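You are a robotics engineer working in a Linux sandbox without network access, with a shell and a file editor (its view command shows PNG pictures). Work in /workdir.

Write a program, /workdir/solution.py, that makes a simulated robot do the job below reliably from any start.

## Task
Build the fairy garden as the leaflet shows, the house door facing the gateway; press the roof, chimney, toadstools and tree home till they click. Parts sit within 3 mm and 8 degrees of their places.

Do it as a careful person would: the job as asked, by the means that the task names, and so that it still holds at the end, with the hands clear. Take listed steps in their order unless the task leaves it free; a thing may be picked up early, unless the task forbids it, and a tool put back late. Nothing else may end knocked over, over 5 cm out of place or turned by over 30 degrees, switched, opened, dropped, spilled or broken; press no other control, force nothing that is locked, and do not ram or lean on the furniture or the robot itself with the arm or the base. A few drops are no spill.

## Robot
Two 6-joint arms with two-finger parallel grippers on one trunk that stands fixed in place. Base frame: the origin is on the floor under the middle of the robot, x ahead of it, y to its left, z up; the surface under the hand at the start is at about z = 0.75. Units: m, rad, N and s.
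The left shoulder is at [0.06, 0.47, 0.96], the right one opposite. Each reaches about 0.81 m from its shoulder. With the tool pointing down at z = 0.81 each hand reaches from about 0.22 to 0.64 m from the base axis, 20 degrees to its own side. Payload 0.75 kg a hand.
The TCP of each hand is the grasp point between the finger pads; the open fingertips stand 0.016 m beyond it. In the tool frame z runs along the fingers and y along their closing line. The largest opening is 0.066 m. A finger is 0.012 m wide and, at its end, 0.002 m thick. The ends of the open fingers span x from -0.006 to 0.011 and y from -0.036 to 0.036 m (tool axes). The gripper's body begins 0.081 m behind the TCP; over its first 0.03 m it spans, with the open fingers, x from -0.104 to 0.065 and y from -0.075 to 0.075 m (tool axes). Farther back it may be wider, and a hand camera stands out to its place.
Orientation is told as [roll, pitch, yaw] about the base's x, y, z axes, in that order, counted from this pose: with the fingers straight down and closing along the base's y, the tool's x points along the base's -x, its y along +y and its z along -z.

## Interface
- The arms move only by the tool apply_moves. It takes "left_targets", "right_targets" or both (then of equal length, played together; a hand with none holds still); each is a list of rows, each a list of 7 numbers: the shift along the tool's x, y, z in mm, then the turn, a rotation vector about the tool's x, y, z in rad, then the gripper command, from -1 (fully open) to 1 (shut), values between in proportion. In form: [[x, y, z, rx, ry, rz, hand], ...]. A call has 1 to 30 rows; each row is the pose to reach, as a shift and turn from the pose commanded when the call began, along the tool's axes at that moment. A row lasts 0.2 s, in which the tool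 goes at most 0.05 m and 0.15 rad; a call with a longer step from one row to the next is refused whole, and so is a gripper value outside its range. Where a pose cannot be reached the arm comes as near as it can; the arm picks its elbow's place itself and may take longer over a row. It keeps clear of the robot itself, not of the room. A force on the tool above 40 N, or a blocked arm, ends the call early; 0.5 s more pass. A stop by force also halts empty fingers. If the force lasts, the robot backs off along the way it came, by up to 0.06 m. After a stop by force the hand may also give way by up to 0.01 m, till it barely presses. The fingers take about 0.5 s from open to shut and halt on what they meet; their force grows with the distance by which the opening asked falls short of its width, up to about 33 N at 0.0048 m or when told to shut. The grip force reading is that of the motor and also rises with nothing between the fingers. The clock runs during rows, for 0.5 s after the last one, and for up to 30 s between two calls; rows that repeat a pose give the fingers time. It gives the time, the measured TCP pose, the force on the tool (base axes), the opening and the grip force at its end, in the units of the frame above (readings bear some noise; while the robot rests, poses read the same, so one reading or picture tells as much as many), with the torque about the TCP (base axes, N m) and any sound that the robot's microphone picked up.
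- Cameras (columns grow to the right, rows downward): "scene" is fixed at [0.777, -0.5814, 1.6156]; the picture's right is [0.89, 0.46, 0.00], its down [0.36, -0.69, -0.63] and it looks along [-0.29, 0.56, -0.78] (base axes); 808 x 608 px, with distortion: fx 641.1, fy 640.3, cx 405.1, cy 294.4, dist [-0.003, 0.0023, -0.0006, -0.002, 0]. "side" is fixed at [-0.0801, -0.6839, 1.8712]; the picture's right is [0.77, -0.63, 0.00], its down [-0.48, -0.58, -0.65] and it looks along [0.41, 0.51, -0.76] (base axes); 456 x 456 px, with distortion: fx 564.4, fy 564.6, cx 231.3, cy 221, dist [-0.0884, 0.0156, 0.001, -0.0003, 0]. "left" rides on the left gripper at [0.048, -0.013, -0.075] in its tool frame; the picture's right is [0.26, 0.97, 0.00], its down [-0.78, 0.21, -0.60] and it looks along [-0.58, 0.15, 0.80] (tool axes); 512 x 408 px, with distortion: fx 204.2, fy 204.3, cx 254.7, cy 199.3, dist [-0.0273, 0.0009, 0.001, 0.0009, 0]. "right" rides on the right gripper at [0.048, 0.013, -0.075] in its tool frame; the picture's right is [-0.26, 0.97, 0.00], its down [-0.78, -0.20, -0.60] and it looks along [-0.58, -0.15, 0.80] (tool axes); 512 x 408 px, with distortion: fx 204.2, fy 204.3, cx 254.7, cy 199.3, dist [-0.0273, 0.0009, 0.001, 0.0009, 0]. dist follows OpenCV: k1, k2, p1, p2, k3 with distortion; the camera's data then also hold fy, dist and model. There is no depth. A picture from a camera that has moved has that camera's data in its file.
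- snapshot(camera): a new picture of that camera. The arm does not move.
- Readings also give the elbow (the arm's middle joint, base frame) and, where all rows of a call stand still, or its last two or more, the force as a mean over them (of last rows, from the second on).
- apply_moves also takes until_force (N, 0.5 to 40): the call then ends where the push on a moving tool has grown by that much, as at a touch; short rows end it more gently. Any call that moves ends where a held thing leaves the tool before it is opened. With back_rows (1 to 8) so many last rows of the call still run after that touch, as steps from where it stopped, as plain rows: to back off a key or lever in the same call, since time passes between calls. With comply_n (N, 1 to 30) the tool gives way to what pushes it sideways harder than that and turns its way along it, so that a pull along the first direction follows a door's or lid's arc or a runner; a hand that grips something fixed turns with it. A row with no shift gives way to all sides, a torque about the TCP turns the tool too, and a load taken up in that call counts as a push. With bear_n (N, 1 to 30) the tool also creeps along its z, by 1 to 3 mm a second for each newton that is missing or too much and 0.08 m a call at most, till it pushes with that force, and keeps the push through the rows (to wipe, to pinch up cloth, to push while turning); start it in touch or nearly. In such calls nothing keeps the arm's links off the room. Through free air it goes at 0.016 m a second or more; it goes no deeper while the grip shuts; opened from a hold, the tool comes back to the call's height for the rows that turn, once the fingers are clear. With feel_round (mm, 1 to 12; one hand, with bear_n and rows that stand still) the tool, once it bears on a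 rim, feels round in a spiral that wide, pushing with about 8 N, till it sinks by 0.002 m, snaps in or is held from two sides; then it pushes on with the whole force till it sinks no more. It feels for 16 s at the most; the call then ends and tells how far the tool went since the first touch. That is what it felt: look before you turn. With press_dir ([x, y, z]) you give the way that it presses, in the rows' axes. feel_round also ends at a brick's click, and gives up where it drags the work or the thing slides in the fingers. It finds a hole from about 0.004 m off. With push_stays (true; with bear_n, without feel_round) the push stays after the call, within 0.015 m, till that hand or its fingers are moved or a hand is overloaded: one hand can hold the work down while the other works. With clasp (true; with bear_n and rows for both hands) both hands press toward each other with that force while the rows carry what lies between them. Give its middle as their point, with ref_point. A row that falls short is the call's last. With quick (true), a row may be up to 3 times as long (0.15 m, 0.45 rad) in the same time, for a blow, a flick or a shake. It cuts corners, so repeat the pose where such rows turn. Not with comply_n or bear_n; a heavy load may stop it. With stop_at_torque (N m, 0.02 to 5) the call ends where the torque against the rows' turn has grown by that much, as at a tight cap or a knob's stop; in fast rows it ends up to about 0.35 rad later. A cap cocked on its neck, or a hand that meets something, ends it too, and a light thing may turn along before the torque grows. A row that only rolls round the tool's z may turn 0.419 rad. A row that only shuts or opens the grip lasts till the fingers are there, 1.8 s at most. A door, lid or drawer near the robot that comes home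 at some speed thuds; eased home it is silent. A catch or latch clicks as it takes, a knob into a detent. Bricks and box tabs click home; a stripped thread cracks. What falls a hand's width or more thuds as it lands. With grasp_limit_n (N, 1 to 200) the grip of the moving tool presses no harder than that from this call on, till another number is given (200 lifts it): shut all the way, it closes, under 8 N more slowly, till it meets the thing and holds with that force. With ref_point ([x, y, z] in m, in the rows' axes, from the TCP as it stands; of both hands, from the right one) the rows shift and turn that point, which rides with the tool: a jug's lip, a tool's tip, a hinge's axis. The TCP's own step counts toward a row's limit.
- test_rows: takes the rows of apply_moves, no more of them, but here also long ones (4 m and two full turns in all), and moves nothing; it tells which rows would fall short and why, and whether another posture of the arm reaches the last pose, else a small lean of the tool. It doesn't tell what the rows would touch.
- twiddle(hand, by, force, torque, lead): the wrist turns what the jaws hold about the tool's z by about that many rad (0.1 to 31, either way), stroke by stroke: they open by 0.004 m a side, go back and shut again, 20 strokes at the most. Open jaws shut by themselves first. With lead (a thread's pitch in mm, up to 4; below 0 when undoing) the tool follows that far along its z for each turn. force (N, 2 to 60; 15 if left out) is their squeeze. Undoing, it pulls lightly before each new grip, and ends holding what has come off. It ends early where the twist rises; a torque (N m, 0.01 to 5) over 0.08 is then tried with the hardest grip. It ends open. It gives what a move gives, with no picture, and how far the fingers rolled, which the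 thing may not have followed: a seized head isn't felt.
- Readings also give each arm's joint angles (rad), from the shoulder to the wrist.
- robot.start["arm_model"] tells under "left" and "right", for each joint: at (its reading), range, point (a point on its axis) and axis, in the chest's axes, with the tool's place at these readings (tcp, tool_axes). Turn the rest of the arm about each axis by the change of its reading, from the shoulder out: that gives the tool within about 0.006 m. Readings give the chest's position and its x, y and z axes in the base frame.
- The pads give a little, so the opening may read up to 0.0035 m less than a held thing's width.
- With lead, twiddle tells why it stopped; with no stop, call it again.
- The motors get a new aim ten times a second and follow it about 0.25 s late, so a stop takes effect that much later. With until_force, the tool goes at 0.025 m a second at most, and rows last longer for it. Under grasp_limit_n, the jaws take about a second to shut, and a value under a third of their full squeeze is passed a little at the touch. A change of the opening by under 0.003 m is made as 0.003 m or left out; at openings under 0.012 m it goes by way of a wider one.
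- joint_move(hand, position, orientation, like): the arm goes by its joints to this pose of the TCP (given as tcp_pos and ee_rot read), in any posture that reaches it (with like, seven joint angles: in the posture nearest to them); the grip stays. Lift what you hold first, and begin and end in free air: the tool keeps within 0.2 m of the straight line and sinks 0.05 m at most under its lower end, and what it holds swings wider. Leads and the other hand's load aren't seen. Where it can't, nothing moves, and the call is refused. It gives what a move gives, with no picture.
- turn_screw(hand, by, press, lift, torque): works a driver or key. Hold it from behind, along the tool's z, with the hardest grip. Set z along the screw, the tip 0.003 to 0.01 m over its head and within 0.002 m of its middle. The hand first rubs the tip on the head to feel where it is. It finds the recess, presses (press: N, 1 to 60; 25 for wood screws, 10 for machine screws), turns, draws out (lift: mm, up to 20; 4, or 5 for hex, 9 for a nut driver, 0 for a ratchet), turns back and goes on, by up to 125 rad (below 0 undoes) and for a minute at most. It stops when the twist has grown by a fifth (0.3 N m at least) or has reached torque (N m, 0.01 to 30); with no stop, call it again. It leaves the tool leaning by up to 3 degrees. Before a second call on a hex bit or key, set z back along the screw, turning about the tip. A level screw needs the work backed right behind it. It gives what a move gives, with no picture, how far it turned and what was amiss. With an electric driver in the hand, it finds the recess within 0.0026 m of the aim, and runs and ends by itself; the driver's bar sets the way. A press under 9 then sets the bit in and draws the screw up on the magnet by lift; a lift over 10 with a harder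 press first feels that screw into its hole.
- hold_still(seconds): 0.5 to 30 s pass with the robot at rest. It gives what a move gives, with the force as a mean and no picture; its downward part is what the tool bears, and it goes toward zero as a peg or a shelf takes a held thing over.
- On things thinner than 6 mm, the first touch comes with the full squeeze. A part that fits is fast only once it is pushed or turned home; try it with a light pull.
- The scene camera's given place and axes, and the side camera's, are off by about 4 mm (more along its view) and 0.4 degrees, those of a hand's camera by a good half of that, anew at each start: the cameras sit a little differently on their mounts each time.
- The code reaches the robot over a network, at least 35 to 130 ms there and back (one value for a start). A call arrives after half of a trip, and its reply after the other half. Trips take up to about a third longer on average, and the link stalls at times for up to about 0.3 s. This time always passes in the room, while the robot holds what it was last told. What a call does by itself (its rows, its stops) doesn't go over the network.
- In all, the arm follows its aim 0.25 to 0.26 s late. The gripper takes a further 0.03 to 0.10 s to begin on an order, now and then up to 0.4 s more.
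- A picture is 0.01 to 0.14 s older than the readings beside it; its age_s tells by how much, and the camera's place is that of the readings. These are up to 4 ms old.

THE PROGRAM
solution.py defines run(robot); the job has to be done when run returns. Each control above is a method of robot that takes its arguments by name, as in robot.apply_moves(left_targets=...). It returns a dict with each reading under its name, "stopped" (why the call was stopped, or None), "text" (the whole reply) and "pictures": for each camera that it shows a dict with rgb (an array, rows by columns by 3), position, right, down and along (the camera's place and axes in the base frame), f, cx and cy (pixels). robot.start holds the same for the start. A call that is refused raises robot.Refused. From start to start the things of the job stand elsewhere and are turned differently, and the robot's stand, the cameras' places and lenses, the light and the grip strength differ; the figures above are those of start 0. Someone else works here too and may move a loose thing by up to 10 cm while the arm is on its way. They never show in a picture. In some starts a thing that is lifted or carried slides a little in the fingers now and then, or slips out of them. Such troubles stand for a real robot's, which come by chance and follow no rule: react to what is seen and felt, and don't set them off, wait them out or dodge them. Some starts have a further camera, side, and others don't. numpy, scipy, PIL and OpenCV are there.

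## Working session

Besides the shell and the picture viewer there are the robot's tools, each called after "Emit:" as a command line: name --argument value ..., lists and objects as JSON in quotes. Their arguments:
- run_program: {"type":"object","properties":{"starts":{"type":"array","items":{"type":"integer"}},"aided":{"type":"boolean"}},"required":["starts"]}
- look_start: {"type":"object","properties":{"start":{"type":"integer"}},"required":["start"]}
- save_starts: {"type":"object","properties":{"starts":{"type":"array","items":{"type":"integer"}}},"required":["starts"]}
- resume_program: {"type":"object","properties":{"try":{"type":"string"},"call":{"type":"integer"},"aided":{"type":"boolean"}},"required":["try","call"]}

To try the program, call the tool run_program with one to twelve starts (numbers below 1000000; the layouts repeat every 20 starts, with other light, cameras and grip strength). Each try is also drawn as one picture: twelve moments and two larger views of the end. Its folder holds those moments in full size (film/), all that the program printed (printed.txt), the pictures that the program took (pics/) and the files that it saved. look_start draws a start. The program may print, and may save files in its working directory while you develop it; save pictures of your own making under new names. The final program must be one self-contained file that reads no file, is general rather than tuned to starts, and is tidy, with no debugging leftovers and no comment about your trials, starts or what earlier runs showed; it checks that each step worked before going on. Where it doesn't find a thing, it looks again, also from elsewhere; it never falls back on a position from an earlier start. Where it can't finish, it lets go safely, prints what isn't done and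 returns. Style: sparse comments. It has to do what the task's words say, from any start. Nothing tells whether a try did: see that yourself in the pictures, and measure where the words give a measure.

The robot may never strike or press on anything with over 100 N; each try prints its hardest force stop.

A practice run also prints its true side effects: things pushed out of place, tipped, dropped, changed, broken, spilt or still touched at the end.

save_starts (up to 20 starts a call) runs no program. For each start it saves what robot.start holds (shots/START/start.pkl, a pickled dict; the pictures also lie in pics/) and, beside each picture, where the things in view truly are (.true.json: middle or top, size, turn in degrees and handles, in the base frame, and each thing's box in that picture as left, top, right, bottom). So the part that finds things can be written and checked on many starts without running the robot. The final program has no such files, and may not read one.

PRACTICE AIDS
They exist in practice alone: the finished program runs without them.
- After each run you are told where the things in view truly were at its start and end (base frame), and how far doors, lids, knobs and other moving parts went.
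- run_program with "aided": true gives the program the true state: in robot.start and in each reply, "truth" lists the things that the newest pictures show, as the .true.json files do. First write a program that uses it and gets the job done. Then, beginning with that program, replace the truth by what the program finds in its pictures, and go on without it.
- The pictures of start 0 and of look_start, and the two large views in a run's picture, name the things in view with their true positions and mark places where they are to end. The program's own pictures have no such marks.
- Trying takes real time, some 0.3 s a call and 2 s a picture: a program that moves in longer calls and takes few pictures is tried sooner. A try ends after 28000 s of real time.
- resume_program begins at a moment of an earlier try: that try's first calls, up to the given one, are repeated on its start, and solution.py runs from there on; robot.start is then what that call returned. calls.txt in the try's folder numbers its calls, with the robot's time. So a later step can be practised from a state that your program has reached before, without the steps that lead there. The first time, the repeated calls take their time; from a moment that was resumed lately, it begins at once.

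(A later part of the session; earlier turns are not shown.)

```bash
cd /workdir; ls; ls src dev runs; wc -l src/*.py dev/*.py; cat src/a_base.py
```

```text
dev
lib0.py
pics
runs
shots
solution.py
src
start0
v
dev:
V.pkl
__pycache__
an.py
avg.npy
cal0.py
cal1.py
cal2.pkl
cal2.py
cal3.py
cam.py
dims.pkl
dyn0.py
dyn1.py
ex.py
ex2.py
hull.npy
hull.py
kin.py
parts0.py
parts1.py
rec.py
refine.py
sau0.py
sau1.py
saucer.pkl
src.py
t.py

runs:
002_start2
003_start0
004_start0
004_start1
004_start2
005_start0
006_start0
007_start0
007_start1
007_start2
008_start0
008_start1
008_start2
009_start0
010_start2

src:
a_base.py
b_shape.py
c_view.py
d_kit.py
e_arm.py
  137 src/a_base.py
   85 src/b_shape.py
  139 src/c_view.py
   29 src/d_kit.py
  151 src/e_arm.py
   22 dev/an.py
   30 dev/cal0.py
   21 dev/cal1.py
   23 dev/cal2.py
   25 dev/cal3.py
   27 dev/cam.py
   29 dev/dyn0.py
   36 dev/dyn1.py
   33 dev/ex.py
   36 dev/ex2.py
   12 dev/hull.py
   47 dev/kin.py
   21 dev/parts0.py
   50 dev/parts1.py
   37 dev/rec.py
   35 dev/refine.py
   47 dev/sau0.py
   24 dev/sau1.py
   26 dev/src.py
   28 dev/t.py
 1150 total
"""Builds the fairy garden: finds the parts, pulls the saucer within reach and fits them in the leaflet's order."""
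from functools import cached_property
from itertools import product

import cv2
import numpy as np
from scipy.optimize import least_squares
from scipy.spatial import ConvexHull
from scipy.spatial.transform import Rotation

MM = 0.001
TABLE = 0.75
HANDS = ("left", "right")
X, Y, Z = np.eye(3)


# ---------------------------------------------------------------- poses

def frame(rot=None, pos=(0, 0, 0)):
    rot, pos = np.eye(3) if rot is None else rot, np.asarray(pos, float)
    out = np.zeros(np.broadcast_shapes(rot.shape[:-2], pos.shape[:-1]) + (4, 4))
    out[..., :3, :3], out[..., :3, 3], out[..., 3, 3] = rot, pos, 1
    return out


def about(axis, angle):
    cross = np.cross(np.eye(3), axis)
    angle = np.asarray(angle, float)[..., None, None]
    return np.eye(3) + np.sin(angle) * cross + (1 - np.cos(angle)) * (cross @ cross)


def turn(vector):
    return Rotation.from_rotvec(vector).as_matrix()


def rotvec(rot):
    return Rotation.from_matrix(rot).as_rotvec()


def inverse(pose):
    rot = np.swapaxes(pose[..., :3, :3], -1, -2)
    return frame(rot, -(rot @ pose[..., :3, 3:])[..., 0])


def place(pose, points):
    return points @ np.swapaxes(pose[..., :3, :3], -1, -2) + pose[..., None, :3, 3]


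def shifted(pose, by):
    return frame(pose[..., :3, :3], pose[..., :3, 3] + by)


def twisted(pose, twist):
    return frame(turn(twist[3:]) @ pose[:3, :3], pose[:3, 3] + twist[:3])


def gap(pose, other):
    return np.r_[other[:3, 3] - pose[:3, 3], rotvec(other[:3, :3] @ pose[:3, :3].T)]


def norm(vectors):
    return np.linalg.norm(vectors, axis=-1)


def unit(vectors):
    return vectors / np.maximum(norm(vectors), 1e-12)[..., None]


def heading(vector):
    return np.arctan2(vector[..., 1], vector[..., 0])


def wrap(angle):
    return (angle + np.pi) % (2 * np.pi) - np.pi


def spread(shift, turning, pivot=(0, 0, 0), axes=np.eye(3)):
    """Columns: the twists of one standard deviation along and about the axes, turning about the pivot."""
    shifts, turns = axes * shift, axes * turning
    basis = np.block([[shifts, np.cross(pivot, turns.T).T], [np.zeros((3, 3)), turns]])
    return basis[:, np.any(basis != 0, axis=0)]


# ---------------------------------------------------------------- kinematics

UPPER, FORE, PALM, BEND = 0.30585, 0.3, 0.19974, 0.19595
SHOULDER = {"left": np.array([0.06, 0.47, 0.96]), "right": np.array([0.06, -0.47, 0.96])}
DOWN = np.diag([-1.0, 1, -1])
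FLANGE = about(Y, np.pi / 2)


def links(hand, q):
    """Points on the six joint axes, those axes, and the tool's pose."""
    waist = about(Z, q[..., 0])
    elbow = SHOULDER[hand] + (waist @ about(Y, q[..., 1] + BEND))[..., 2] * UPPER
    fore = waist @ about(Y, q[..., 1] + q[..., 2] - np.pi / 2)
    wrist = elbow + fore[..., 0] * FORE
    rolled = fore @ about(X, q[..., 3])
    tool = rolled @ about(Y, q[..., 4]) @ about(X, q[..., 5]) @ FLANGE
    points = np.stack([SHOULDER[hand] + 0 * elbow] * 2 + [elbow] + [wrist] * 3, -2)
    axes = np.stack([waist[..., 2], waist[..., 1], waist[..., 1], fore[..., 0], rolled[..., 1], tool[..., 2]], -2)
    return points, axes, frame(tool, wrist + tool[..., 2] * PALM)


def forward(hand, q):
    return links(hand, q)[2]


def jacobian(hand, q):
    points, axes, tool = links(hand, q)
    return np.hstack([np.cross(axes, tool[:3, 3] - points), axes]).T


def solve(hand, pose):
    """Joint angles with the elbow up and the wrist unflipped; NaN out of reach."""
    wrist = pose[..., :3, 3] - pose[..., :3, 2] * PALM - SHOULDER[hand]
    reach, waist = norm(wrist), heading(wrist)
    slope = np.arccos(wrist[..., 2] / reach)
    with np.errstate(invalid="ignore"):
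        upper = slope - np.arccos((UPPER ** 2 + reach ** 2 - FORE ** 2) / (2 * UPPER * reach))
        fore = slope + np.arccos((FORE ** 2 + reach ** 2 - UPPER ** 2) / (2 * FORE * reach))
    rest = about(Y, np.pi / 2 - fore) @ about(Z, -waist) @ pose[..., :3, :3] @ FLANGE.T
    return np.stack([waist, upper - BEND, fore - upper + BEND, np.arctan2(rest[..., 1, 0], -rest[..., 2, 0]),
                     np.arccos(np.clip(rest[..., 0, 0], -1, 1)), np.arctan2(rest[..., 0, 1], rest[..., 0, 2])], -1)


def pointing(position, azimuth, tilt=0.0, roll=0.0):
    return frame(about(Z, azimuth) @ about(Y, -np.asarray(tilt)) @ DOWN @ about(Z, roll), position)


def weight_load(hand, q):
    """Gravity's torque on each joint, in units of its effect on the hand alone."""
    points, axes, tool = links(hand, q)
    palm = 0.9 * tool[..., :3, 2] - 0.15 * tool[..., :3, 0]
    fore = palm + 3.5 * axes[..., 3, :]
    whole = fore + 5.5 * unit(points[..., 2, :] - points[..., 1, :])
    return np.sum(np.cross(np.stack([palm, whole, fore, palm, palm, palm], -2), -Z) * axes, -1)
```

```bash
cd /workdir; cat src/b_shape.py src/c_view.py src/d_kit.py
```

```text
# ---------------------------------------------------------------- shapes (given in mm)

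ANY, DARK, GREEN = range(3)


def polygon(radius, sides=20, centre=(0, 0), phase=0.0):
    angles = phase + np.arange(sides) * 2 * np.pi / sides
    return centre + radius * np.c_[np.cos(angles), np.sin(angles)]


def level(outline, z):
    return np.c_[outline, np.full(len(outline), z)]


def lathe(*rings, sides=20, centre=(0, 0), phase=0.0):
    return np.vstack([level(polygon(radius, sides, centre, phase), z) for radius, z in rings])


def box(xs, ys, zs):
    return np.array(list(product(xs, ys, zs)), float)


def marks(outline, z, kind, outward=0.0, upward=1.0):
    """Edges round a level outline that show from where the normal (outward, upward) faces."""
    start = level(outline, z) * MM
    end = np.roll(start, -1, 0)
    out = unit(np.cross(end - start, Z))
    normal = outward * out + upward * Z
    return np.column_stack([start, end, normal, normal, out, np.ones(len(out)), np.full(len(out), kind)])


class Shape:
    """A union of convex pieces, with further marks on it."""

    def __init__(self, pieces, extra=(), plain=True):
        planes, edges = [], list(extra)
        for piece in pieces:
            hull = ConvexHull(piece * MM)
            normals = hull.equations[:, :3]
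            face, corner = np.nonzero(hull.neighbors > np.arange(len(normals))[:, None])
            first, second = normals[face], normals[hull.neighbors[face, corner]]
            bend = np.sum(first * second, 1)
            ends = [hull.points[hull.simplices[face, (corner + k) % 3]] for k in (1, 2)]
            if plain:
                edges.append(np.column_stack([*ends, first, second, unit(first + second), bend < 0.75,
                                              np.full(len(bend), ANY)])[bend < 0.99999])
            planes.append(np.unique(hull.equations.round(6), axis=0))
        self.pieces = [piece * MM for piece in pieces]
        self.corners = np.vstack(self.pieces)
        self.middle = (self.corners.min(0) + self.corners.max(0)) / 2
        self.radius = norm(self.corners - self.middle).max()
        self.planes = np.vstack(planes)
        self.starts = np.cumsum([0] + [len(p) for p in planes[:-1]])
        self.edges = np.vstack(edges)

    def crossed(self, origins, rays, near=0.0, far=1.0, margin=0.0):
        """Whether each origin + t * ray, near < t < far, passes through the shape."""
        height = (origins @ self.planes[:, :3].T + self.planes[:, 3] - margin).astype(np.float32)
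        rate = (rays @ self.planes[:, :3].T).astype(np.float32)
        meet = -height / np.where(rate == 0, np.float32(1e-9), rate)
        enter = np.maximum.reduceat(np.where(rate < 0, meet, np.float32(near)), self.starts, 1)
        leave = np.minimum.reduceat(np.where(rate < 0, np.float32(far), meet), self.starts, 1)
        return np.any(np.maximum(enter, near) < np.minimum(leave, far), 1)

    def outline(self, eye, step, most):
        """Points on the edges that show from the eye: place, direction, outward side, kind, and if on the silhouette."""
        start, end, first, second, out = (self.edges[:, k:k + 3] for k in range(0, 15, 3))
        sight = eye - start
        front = np.c_[np.sum(sight * first, 1), np.sum(sight * second, 1)] > 0
        rim = front[:, 0] != front[:, 1]
        shown = rim | front[:, 0] & (self.edges[:, 15] > 0)
        density = np.where(self.edges[:, 16] == GREEN, 0.2, 1)
        length = np.cumsum(shown * density * norm(np.cross(end - start, sight)) / np.sum(sight ** 2, 1))
        count = int(np.clip(length[-1] / step, 12, most))
        along = (np.arange(count) + 0.5) * length[-1] / count
        k = np.searchsorted(length, along)
        share = (length[k] - along) / np.maximum(np.diff(length, prepend=0)[k], 1e-12)
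        points = end[k] + (start[k] - end[k]) * share[:, None]
        lifted = points + out[k] * 0.0002
        painted = np.all(first[k] == second[k], 1)
        seen = painted | ~self.crossed(lifted, eye - lifted)
        outer = rim[k] & ~self.crossed(lifted, lifted - eye)
        return [a[seen] for a in (points, unit(end - start)[k], out[k], self.edges[k, 16].astype(int), outer)]


# ---------------------------------------------------------------- pictures

def camera_pose(picture):
    left, _, right = np.linalg.svd(np.column_stack([picture["right"], picture["down"], picture["along"]]))
    return frame(left @ right, picture["position"])


class View:
    """A picture, the pose of its camera and the things that may hide others in it."""

    def __init__(self, picture, pose, screens=()):
        self.image = picture["rgb"].astype(np.float32)
        self.focal = np.array([picture["f"], picture.get("fy", picture["f"])])
        self.centre = np.array([picture["cx"], picture["cy"]])
        self.dist = np.array(picture.get("dist", np.zeros(5)), float)
        self.pose, self.screens = pose, list(screens)

    def project(self, points):
        local = (points - self.pose[:3, 3]) @ self.pose[:3, :3]
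        depth = np.maximum(local[..., 2], 1e-4)
        x, y = np.clip(local[..., 0] / depth, -2, 2), np.clip(local[..., 1] / depth, -2, 2)
        k1, k2, p1, p2, k3 = self.dist
        r = np.minimum(x * x + y * y, 3)
        gain = 1 + r * (k1 + r * (k2 + r * k3))
        return self.centre + self.focal * np.stack([x * gain + 2 * p1 * x * y + p2 * (r + 2 * x * x),
                                                    y * gain + 2 * p2 * x * y + p1 * (r + 2 * y * y)], -1)

    def inside(self, pixels, border=3):
        return np.all((pixels > border) & (pixels < np.array(self.image.shape[1::-1]) - 1 - border), -1)

    def hidden(self, points, others=()):
        eye, hidden = self.pose[:3, 3], np.zeros(len(points), bool)
        sight = unit(points - eye)
        for shape, pose in [*self.screens, *others]:
            near = norm(np.cross(place(pose, shape.middle)[0] - eye, sight)) < shape.radius + 0.002
            if near.any():
                local = place(inverse(pose), np.vstack([points[near], eye]))
                hidden[near] |= shape.crossed(local[:-1], local[-1] - local[:-1], near=0.02, far=0.9, margin=0.0008)
        return hidden

    def outline(self, shape, pose, others=(), most=260):
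        """Pixels on the shape's visible edges, their normals, their motion under a twist, kinds and silhouette flags."""
        points, along, out, kind, outer = shape.outline(place(inverse(pose), self.pose[:3, 3])[0], 2 / self.focal[0], most)
        points = place(pose, points)
        pixels = self.project(points)
        slopes = (self.project(points[:, None] + np.eye(3) * 1e-5) - pixels[:, None]) / 1e-5
        normals = unit(np.einsum("ni,nij->nj", along @ pose[:3, :3].T, slopes))[:, ::-1] * (1, -1)
        normals *= np.where(np.einsum("ni,nij,nj->n", out @ pose[:3, :3].T, slopes, normals) < 0, -1, 1)[:, None]
        slopes = slopes.transpose(0, 2, 1)
        flow = np.concatenate([slopes, np.cross((points - pose[:3, 3])[:, None], slopes)], 2)
        keep = self.inside(pixels)
        keep[keep] = ~self.hidden(points[keep], others)
        return [a[keep] for a in (pixels, normals, flow, kind, outer)]

    def sample(self, pixels, image=None):
        pixels = pixels.astype(np.float32)
        return cv2.remap(self.image if image is None else image, pixels[..., 0], pixels[..., 1], cv2.INTER_CUBIC,
                         borderMode=cv2.BORDER_REPLICATE)

    @cached_property
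    def ridges(self):
        """Edge strength times the cosine and sine of twice the edge's direction, blurred a little."""
        smooth = cv2.GaussianBlur(self.image, (0, 0), 0.8)
        light = cv2.blur(smooth, (5, 5)).mean(2) + 12
        gx, gy = (cv2.Sobel(smooth, -1, *order, scale=0.25) for order in ((1, 0), (0, 1)))
        pair = np.dstack([(gx * gx - gy * gy).sum(2), 2 * (gx * gy).sum(2)])
        return cv2.GaussianBlur(pair / (norm(pair) + (0.2 * light) ** 2)[..., None], (0, 0), 1.0)

    def read(self, image, pixels):
        column, row = (np.clip(pixels[..., k] + 0.5, 0, image.shape[1 - k] - 1).astype(int) for k in range(2))
        return image[row, column]

    def edges(self, pixels, normals, kind, reach):
        """Offsets and strengths of the edges that each normal crosses."""
        steps = np.arange(-reach - 1.5, reach + 1.6, 0.5)
        lines = pixels[:, None] + normals[:, None] * steps[:, None]
        side = normals[:, None, ::-1] * (1, -1)
        colour = sum(self.sample(lines + side * k) for k in (-0.8, 0, 0.8)) / 3
        change = colour[:, 4:] + colour[:, 3:-1] - colour[:, 1:-3] - colour[:, :-4]
        wide = cv2.blur(colour, (9, 1))[:, 2:-2] + 12
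        size = np.where((kind == DARK)[:, None], change.mean(2),
                        np.where((kind == GREEN)[:, None], change[..., 0] - change[..., 1],
                                 norm(change - 0.5 * wide * (change.sum(2) / wide.sum(2))[..., None])))
        before, middle, after = size[:, :-2], size[:, 1:-1], size[:, 2:]
        peak = (middle > before) & (middle >= after) & (middle > 0)
        offsets = steps[3:-3] + peak * 0.25 * (after - before) / np.maximum(2 * middle - before - after, 1e-6)
        return offsets, peak * middle / wide.mean(2)[:, 1:-1]


class Fit:
    def __init__(self, pose, score, count, info, surprise):
        self.pose, self.score, self.count, self.info, self.surprise = pose, score, count, info, surprise


def track(shape, start, basis, views, others=(), reach=3.0, guess=None):
    """Fits the shape's edges to the views; the pose stays start + basis @ x, with a unit normal prior on x."""
    size = basis.shape[1]
    x = np.zeros(size) if guess is None else guess.copy()
    for widths in ((reach, reach * 0.7, reach * 0.5), (1.3, 1.0, 0.8), (0.7, 0.7)):
        pose, found = twisted(start, basis @ x), []
        for view in views:
            pixels, normals, flow, kind, outer = view.outline(shape, pose, others)
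            if len(pixels) > 3:
                weight = np.where(outer | (kind != ANY), 1, 0.6)
                found.append([np.einsum("nj,njk->nk", normals, flow), weight, weight * min(1, 6 / len(pixels) ** 0.6),
                              *view.edges(pixels, normals, kind, np.ceil(2 * widths[0]))])
        if not found:
            return Fit(start, 0.0, 0, np.zeros((6, 6)), 0.0)
        motion, worth, weight, offsets, strength = map(np.concatenate, zip(*found))
        slope, base, rows = motion @ basis, x.copy(), np.arange(len(motion))
        for width in widths:
            miss = offsets - (slope @ (x - base))[:, None]
            pull = strength ** 2 / (strength + 0.1) * np.exp(-0.5 * (miss / width) ** 2)
            best = pull.argmax(1)
            belief = pull[rows, best] / (pull[rows, best] + 0.08)
            trust = weight * belief / max(0.25, 0.25 * width ** 2)
            x += np.linalg.solve(slope.T * trust @ slope + np.eye(size), slope.T @ (trust * miss[rows, best]) - x)
    return Fit(twisted(start, basis @ x), belief @ worth / worth.sum(), len(rows), motion.T * trust @ motion, norm(x))


def seek(shape, start, basis, views, others=(), tries=700):
    """Tracks from a start that may be far off, after a random search that narrows down on the best matches."""
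    random = np.random.default_rng(0)
    size = basis.shape[1]
    centre, leaders = np.zeros(size), np.zeros((1, size))
    for width in (1.2, 0.4, 0.15, 0.06):
        trials = leaders[random.integers(len(leaders), size=tries)] + width * random.normal(size=(tries, size))
        score = -0.004 * np.sum(trials ** 2, 1)
        for view in views:
            pixels, normals, flow, _, _ = view.outline(shape, twisted(start, basis @ centre), others, 110)
            if len(pixels) > 3:
                moved = pixels + np.moveaxis(flow @ basis @ (trials - centre).T, 2, 0)
                double = np.c_[normals[:, 0] ** 2 - normals[:, 1] ** 2, 2 * normals[:, 0] * normals[:, 1]]
                score += np.sum(view.read(view.ridges, moved) * double, (1, 2)) / max(len(pixels), 20) / len(views)
        leaders = trials[np.argsort(-score)[:12]]
        centre = leaders[0]
    return track(shape, start, basis, views, others, guess=centre)


# ---------------------------------------------------------------- the kit (mm; the saucer's frame is on the table)

LAWN, CHAMFER = 30, 1.5
PEG_HOLES = {"tall stalk": (42, 70), "short stalk": (82, 32), "tree": (-86, 12)}
SOCKETS = {"house": polygon(32.6, 32, (-25, 58)), "round stone": polygon(12.6, 20, (-25, 2)),
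           "square stone": polygon(16.45, 4, (-22, -34), np.pi / 4), "flower pot": polygon(11.75, 20, (45, -27)),
           "three-sided stone": polygon(17.7, 3, (0, -66), np.pi / 2)}
FENCE_PLACES = [frame(about(Z, a + np.pi / 2), about(Z, a) @ X * 101 * MM) for a in np.radians([-48, -13, -138])]
GATE_PLACE = frame(pos=(2 * MM, -97 * MM, 0))


def hole_marks(centre, radius, top):
    return np.vstack([marks(polygon(radius, 12, centre), top - CHAMFER, DARK, -1, 1),
                      marks(polygon(radius + CHAMFER, 12, centre), top, DARK, 1, -1)])


def saucer_shape():
    posts = [place(pose, np.outer((-half, half), X * MM))[:, :2] / MM
             for pose, half in [*product(FENCE_PLACES, [18]), (GATE_PLACE, 25)]]
    return Shape([lathe((104, 0), (126, 24), (126, LAWN - 2))], plain=False, extra=[
        *(hole_marks(centre, 3.8, LAWN) for centre in PEG_HOLES.values()),
        *(hole_marks(centre, 2.85, LAWN) for centre in np.vstack(posts)),
        *(marks(outline, LAWN - CHAMFER, DARK, -1, -0.3) for outline in SOCKETS.values()),
        marks(polygon(120, 96), LAWN, GREEN, -1, 0), marks(polygon(119.6, 96), 34.4, GREEN, 1, 0)])


SAUCER = saucer_shape()
```

```bash
cd /workdir; cat src/e_arm.py; cat dev/src.py; cat dev/rec.py
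```

```text
# ---------------------------------------------------------------- arms

SAG = np.array([0, 2.7, 3.3, 12, 3, 0]) / 1000
PLAY = np.array([4.5, 11.5, 8, 3, 3, 3]) / 1000
# one standard deviation of the joints' zero, their give under gravity, and the camera's mounting
FLAWS = np.r_[0.03, 0.01, 0.01, 0.05, 0.03, 0.05, 1e-5, 0.001, 0.001, 0.004, 0.004, 0.003, [0.002] * 3, [0.004] * 3]
OPEN = 0.066


class Dropped(Exception):
    pass


class Arm:
    """One arm: keeps track of the commanded pose, and makes up for the joints' zero, sag and friction."""

    def __init__(self, robot, hand):
        self.robot, self.hand = robot, hand
        self.flaws, self.way, self.grip = np.zeros(len(FLAWS)), np.zeros(6), -1.0
        self.note(robot.start)
        self.command = forward(hand, self.q)
        self.mount = inverse(self.command) @ camera_pose(robot.start["pictures"][hand])

    def note(self, reply):
        hand, self.reply = self.hand, reply
        q = np.delete(reply[hand + "_joint angles"], 2) * ((-1, 1, 1, -1, 1, -1) if hand == "left" else 1)
        rot = Rotation.from_euler("xyz", reply[hand + "_ee_rot"]).as_matrix()
        weight = np.array([3.5] * 3 + [0.6] * 3)
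        slope = jacobian(hand, q) * weight[:, None]
        off = gap(forward(hand, q), frame(rot @ DOWN, reply[hand + "_tcp_pos"])) * weight
        self.q = q + np.linalg.solve(slope.T @ slope + np.eye(6), slope.T @ off)
        self.width, self.force = reply[hand + "_width"], np.array(reply[hand + "_wrist_force"])

    def error(self, q, flaws=None):
        flaws = self.flaws if flaws is None else flaws
        return flaws[:6] + flaws[6:12] * weight_load(self.hand, q)

    def camera(self, q, flaws=None):
        flaws = self.flaws if flaws is None else flaws
        return forward(self.hand, q + self.error(q, flaws)) @ twisted(self.mount, flaws[12:])

    @property
    def joints(self):
        return self.q + self.error(self.q)

    @property
    def pose(self):
        return forward(self.hand, self.joints)

    def send(self, poses, **options):
        steps = inverse(self.command) @ np.asarray(poses)
        rows = np.column_stack([steps[:, :3, 3] / MM, rotvec(steps[:, :3, :3]), np.full(len(steps), self.grip)])
        reply = self.robot.apply_moves(**{self.hand + "_targets": rows.tolist()}, **options)
        self.command = poses[-1]
        self.note(reply)
        return reply

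    def order(self, q):
        return forward(self.hand, q - SAG * weight_load(self.hand, q) + PLAY * self.way)

    def follow(self, path, learn=0.6, ease=(0.5, 0.8, 0.94, 1)):
        """Moves through these true joint angles; in free air, learn tells how far the result corrects the command."""
        goals = np.vstack([self.q, path - self.error(path - self.error(path))])
        goals = np.vstack([goals[:-1], goals[-2] + np.outer(ease, goals[-1] - goals[-2])])
        poses = []
        for before, goal in zip(goals, goals[1:]):
            self.way = np.clip(self.way + (goal - before) / 0.0005, -1, 1)
            poses.append(self.order(goal))
        for k in range(0, len(poses), 30):
            self.send(poses[k:k + 30])
        self.command = twisted(self.command, learn * gap(self.command, self.order(self.q)))

    def between(self, start, end, speed=1.0):
        """Joint angles at an even pace from start to end."""
        ends = forward(self.hand, start + np.linspace(0, 1, 9)[:, None] * (end - start))
        steps = np.array([gap(a, b) for a, b in zip(ends, ends[1:])])
        count = int(8 * max(norm(steps[:, :3]).max() / 0.036, norm(steps[:, 3:]).max() / 0.115) / speed) + 1
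        return start + np.arange(1, count + 1)[:, None] / count * (end - start)

    def line(self, start, end, step=0.025):
        change = gap(start, end)
        count = int(max(norm(change[:3]) / step, norm(change[3:]) / 0.1)) + 1
        return solve(self.hand, np.array([twisted(start, change * (k + 1) / count) for k in range(count)]))

    def go(self, pose, step=0.025, **options):
        self.follow(self.line(self.pose, pose, step), **options)

    def swing(self, pose):
        self.follow(self.between(self.joints, solve(self.hand, pose)))

    def nudge(self, held, goal, **options):
        """A short, exact move of a frame that rides with the tool; joints are turned back only where that is needed."""
        now = self.pose @ held
        slope = jacobian(self.hand, self.joints)
        slope[:3] += np.cross(slope[3:].T, now[:3, 3] - self.pose[:3, 3]).T
        weight = np.array([1, 1, 0.4, 0.03, 0.03, 0.03]) / (0.3 * MM)
        slope, wanted = slope * weight[:, None], gap(now, goal) * weight
        best = (np.inf, None)
        for free in product((0, 1), repeat=6):
            part = slope * free
            change = np.linalg.solve(part.T @ part + np.eye(6) / 0.05 ** 2, part.T @ wanted)
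            doubt = 0.2 * PLAY * (change * self.way < 0)
            best = min(best, (norm(part @ change - wanted) ** 2 + np.sum((slope * doubt) ** 2), change), key=lambda b: b[0])
        self.follow(self.joints + best[1][None], **{"ease": (0.6, 0.9, 1), **options})

    def fingers(self, width, force=None):
        self.grip = float(np.clip(1 - 2 * width / OPEN, -1, 1))
        self.send([self.command], **({"grasp_limit_n": force} if force else {}))


def camera_spread(view, pose, shift, turning):
    """A thing's apparent motion when the camera is that far off."""
    return spread(shift, turning, view.pose[:3, 3] - pose[:3, 3])


def calibrate(arms, sightings, saucers):
    """Fits both arms' flaws and the saucer's poses to sightings (hand, readings, epoch, camera in saucer frame, weight)."""
    count = len(FLAWS)

    def unpack(x):
        moves = x[2 * count:].reshape(-1, 3) * (0.01, 0.01, 0.05)
        return x[:2 * count].reshape(2, count) * FLAWS, np.array(
            [twisted(pose, np.r_[dx, dy, 0, 0, 0, yaw]) for pose, (dx, dy, yaw) in zip(saucers, moves)])

    groups = [[np.array(column) for column in zip(*(s[1:] for s in sightings if s[0] == hand))] for hand in HANDS]

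    def misfit(x):
        flaws, poses = unpack(x)
        out = [x]
        for hand, flaw, group in zip(HANDS, flaws, groups):
            if group:
                q, epoch, seen, weight = group
                off = seen @ inverse(arms[hand].camera(q, flaw)) @ poses[epoch]
                out.append(np.einsum("nij,nj->ni", weight, np.c_[off[:, :3, 3], rotvec(off[:, :3, :3])]).ravel())
        return np.concatenate(out)

    start = np.concatenate([arms[hand].flaws / FLAWS for hand in HANDS] + [np.zeros(3 * len(saucers))])
    result = least_squares(misfit, start, loss="soft_l1", f_scale=3, max_nfev=8, diff_step=None)
    flaws, poses = unpack(result.x)
    for hand, flaw in zip(HANDS, flaws):
        arms[hand].flaws = flaw
    return list(poses), result.fun[len(start):]


def sighting_weight(view, fit):
    """Turns the saucer's misfit, in its own frame, into standard deviations."""
    slack = camera_spread(view, fit.pose, 0.0002, 0.001)
    info = fit.info + np.diag([1e2] * 3 + [1.0] * 3)
    return np.linalg.cholesky(np.linalg.inv(np.linalg.inv(info) + slack @ slack.T)).T @ np.kron(np.eye(2), fit.pose[:3, :3])
import glob,sys,pickle,os,time
def source(upto='z'): return ''.join(open(f).read() for f in sorted(glob.glob('/workdir/src/[a-z]_*.py')) if os.path.basename(f)[0]<=upto)
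for _f in sorted(glob.glob('/workdir/src/[a-z]_*.py')): exec(compile(open(_f).read(),_f,'exec'))
np.set_printoptions(precision=2,suppress=True,linewidth=200)
def load(n): return pickle.load(open(f'/workdir/runs/{n}/log.pkl','rb'))
def save(n,im,k=1):
    im=np.clip(im,0,255).astype(np.uint8)
    if k!=1: im=cv2.resize(im,None,fx=k,fy=k,interpolation=cv2.INTER_CUBIC)
    cv2.imwrite(f'/workdir/v/{n}.png',im[...,::-1])
def grid(ims,n):
    ims=list(ims)
    while len(ims)%n: ims.append(ims[0]*0)
    return np.vstack([np.hstack(ims[i:i+n]) for i in range(0,len(ims),n)])
def overlay(view,items,size=400,half=None,at=None,text='',others=(),flip=True,gain=True,dots=True):
    out=[view.outline(s,p,others)[0] for s,p in items]; A=np.vstack(out) if out else np.zeros((0,2))
    if at is None: at=(A.min(0)+A.max(0))/2 if len(A) else np.array(view.image.shape[1::-1])/2
    if half is None: half=max(16,np.abs(A-at).max()*1.25) if len(A) else 250
    k=size/(2*half)*(-1 if flip else 1); M=np.array([[k,0,size/2-k*at[0]],[0,k,size/2-k*at[1]]])
    im=cv2.warpAffine(view.image,M,(size,size),flags=cv2.INTER_CUBIC)
    if gain: im=np.clip(im/np.percentile(im,99).clip(20),0,1)**0.8*255
    im=np.ascontiguousarray(np.clip(im,0,255).astype(np.uint8))
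    for P,c in zip(out,[(0,255,255),(255,0,255),(255,255,0),(0,0,255)]*9):
        for p in (P@M[:,:2].T+M[:,2])*dots: cv2.circle(im,(int(p[0]*16),int(p[1]*16)),14,c,-1,16,4)
    cv2.putText(im,text,(3,13),0,0.42,(0,0,0),3,16); cv2.putText(im,text,(3,13),0,0.42,(255,255,255),1,16)
    return im
def read_pose(r,h): return frame(Rotation.from_euler('xyz',r[h+'_ee_rot']).as_matrix()@DOWN,r[h+'_tcp_pos'])
from src import *
class Rec:
    def __init__(s,robot): s.r=robot; s.start=robot.start; s.log=[]; s.last=robot.start; s.tag=''; s.extra={}; s.Refused=robot.Refused; s.truth=robot.start.get('truth')
    def __getattr__(s,name):
        def call(**k):
            r=getattr(s.r,name)(**k)
            if 'clock' in r: s.last=r
            if r.get('truth'): s.truth=r['truth']
            s.log.append(dict(name=name,k=k,r=r,last=s.last,tag=s.tag))
            if r.get('stopped'): print(len(s.log),'STOP',r['stopped'])
            for key in r:
                if 'reach' in key or 'sound' in key or 'hear' in key: print(len(s.log),key,r[key])
            return r
        return call
    def dump(s): pickle.dump((s.start,s.log),open('log.pkl','wb')); pickle.dump(s.extra,open('extra.pkl','wb'))
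def okq(q): return (q[...,2]>0.45)&(q[...,2]<2.6)&(q[...,1]<1.2)&(q[...,4]>0.3)&(q[...,4]<2.1)&(np.abs(q[...,3])<2.0)&(np.abs(q[...,5])<2.8)
def look_pose(arm,point,dist,az,tilt,lean=0.25):
    M=pointing(np.zeros(3),az,tilt); ray=np.array([-np.sin(lean),0,np.cos(lean)])
    return shifted(M,point-place(M,arm.mount[:3,3]+ray*dist)[...,0,:])
def snap(R,arm):
    p=R.snapshot(camera=arm.hand)['pictures'][arm.hand]; q=solve(arm.hand,camera_pose(p)@inverse(arm.mount)); v=View(p,arm.camera(q)); v.q=q; return v
def home(h): return pointing([0.3,0.36 if h=='left' else -0.36,0.98],-0.4 if h=='left' else 0.4,0.1)
def calib(R,arms,S,hands=HANDS):
    sg=[]
    for h in hands:
        a=arms[h]; n=0; c=S[0][:3,3]+[0,0,0.03]; az0=heading(c-SHOULDER[h])
        for d,az,tilt,lean in((0.3,0,0.3,0.2),(0.26,0.9,0.5,0.2),(0.26,-0.9,0.5,0.2),(0.22,-0.4,0.3,0.45),(0.22,0.5,0.3,0.45),(0.32,0,0.55,0.3)):
            for extra in np.arange(0,0.6,0.05):
                M=look_pose(a,c+unit((SHOULDER[h]-c)*[1,1,0])*extra*0.2,d,az0+az,tilt+extra*0.3,lean)
                if okq(solve(h,M)) and M[2,3]>0.86: break
            else: continue
            a.swing(M); v=snap(R,a); f=seek(SAUCER,S[0],camera_spread(v,S[0],*((0.008,0.05) if n==0 else (0.004,0.015))),[v])
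            if f.score>0.6 and f.count>60: n+=1; sg.append((h,v.q,0,inverse(f.pose)@v.pose,sighting_weight(v,f))); S,r=calibrate(arms,sg,S)
        a.go(shifted(a.pose,[0,0,0.02])); a.swing(home(h)); print(h,n,a.flaws*1000)
    return S,sg
def tru(R,name): return [t for t in R.truth if t['name']==name][0]
def tpose(t,z=TABLE): return frame(about(Z,np.radians(t['yaw'])),[*t['centre'][:2],z])
```

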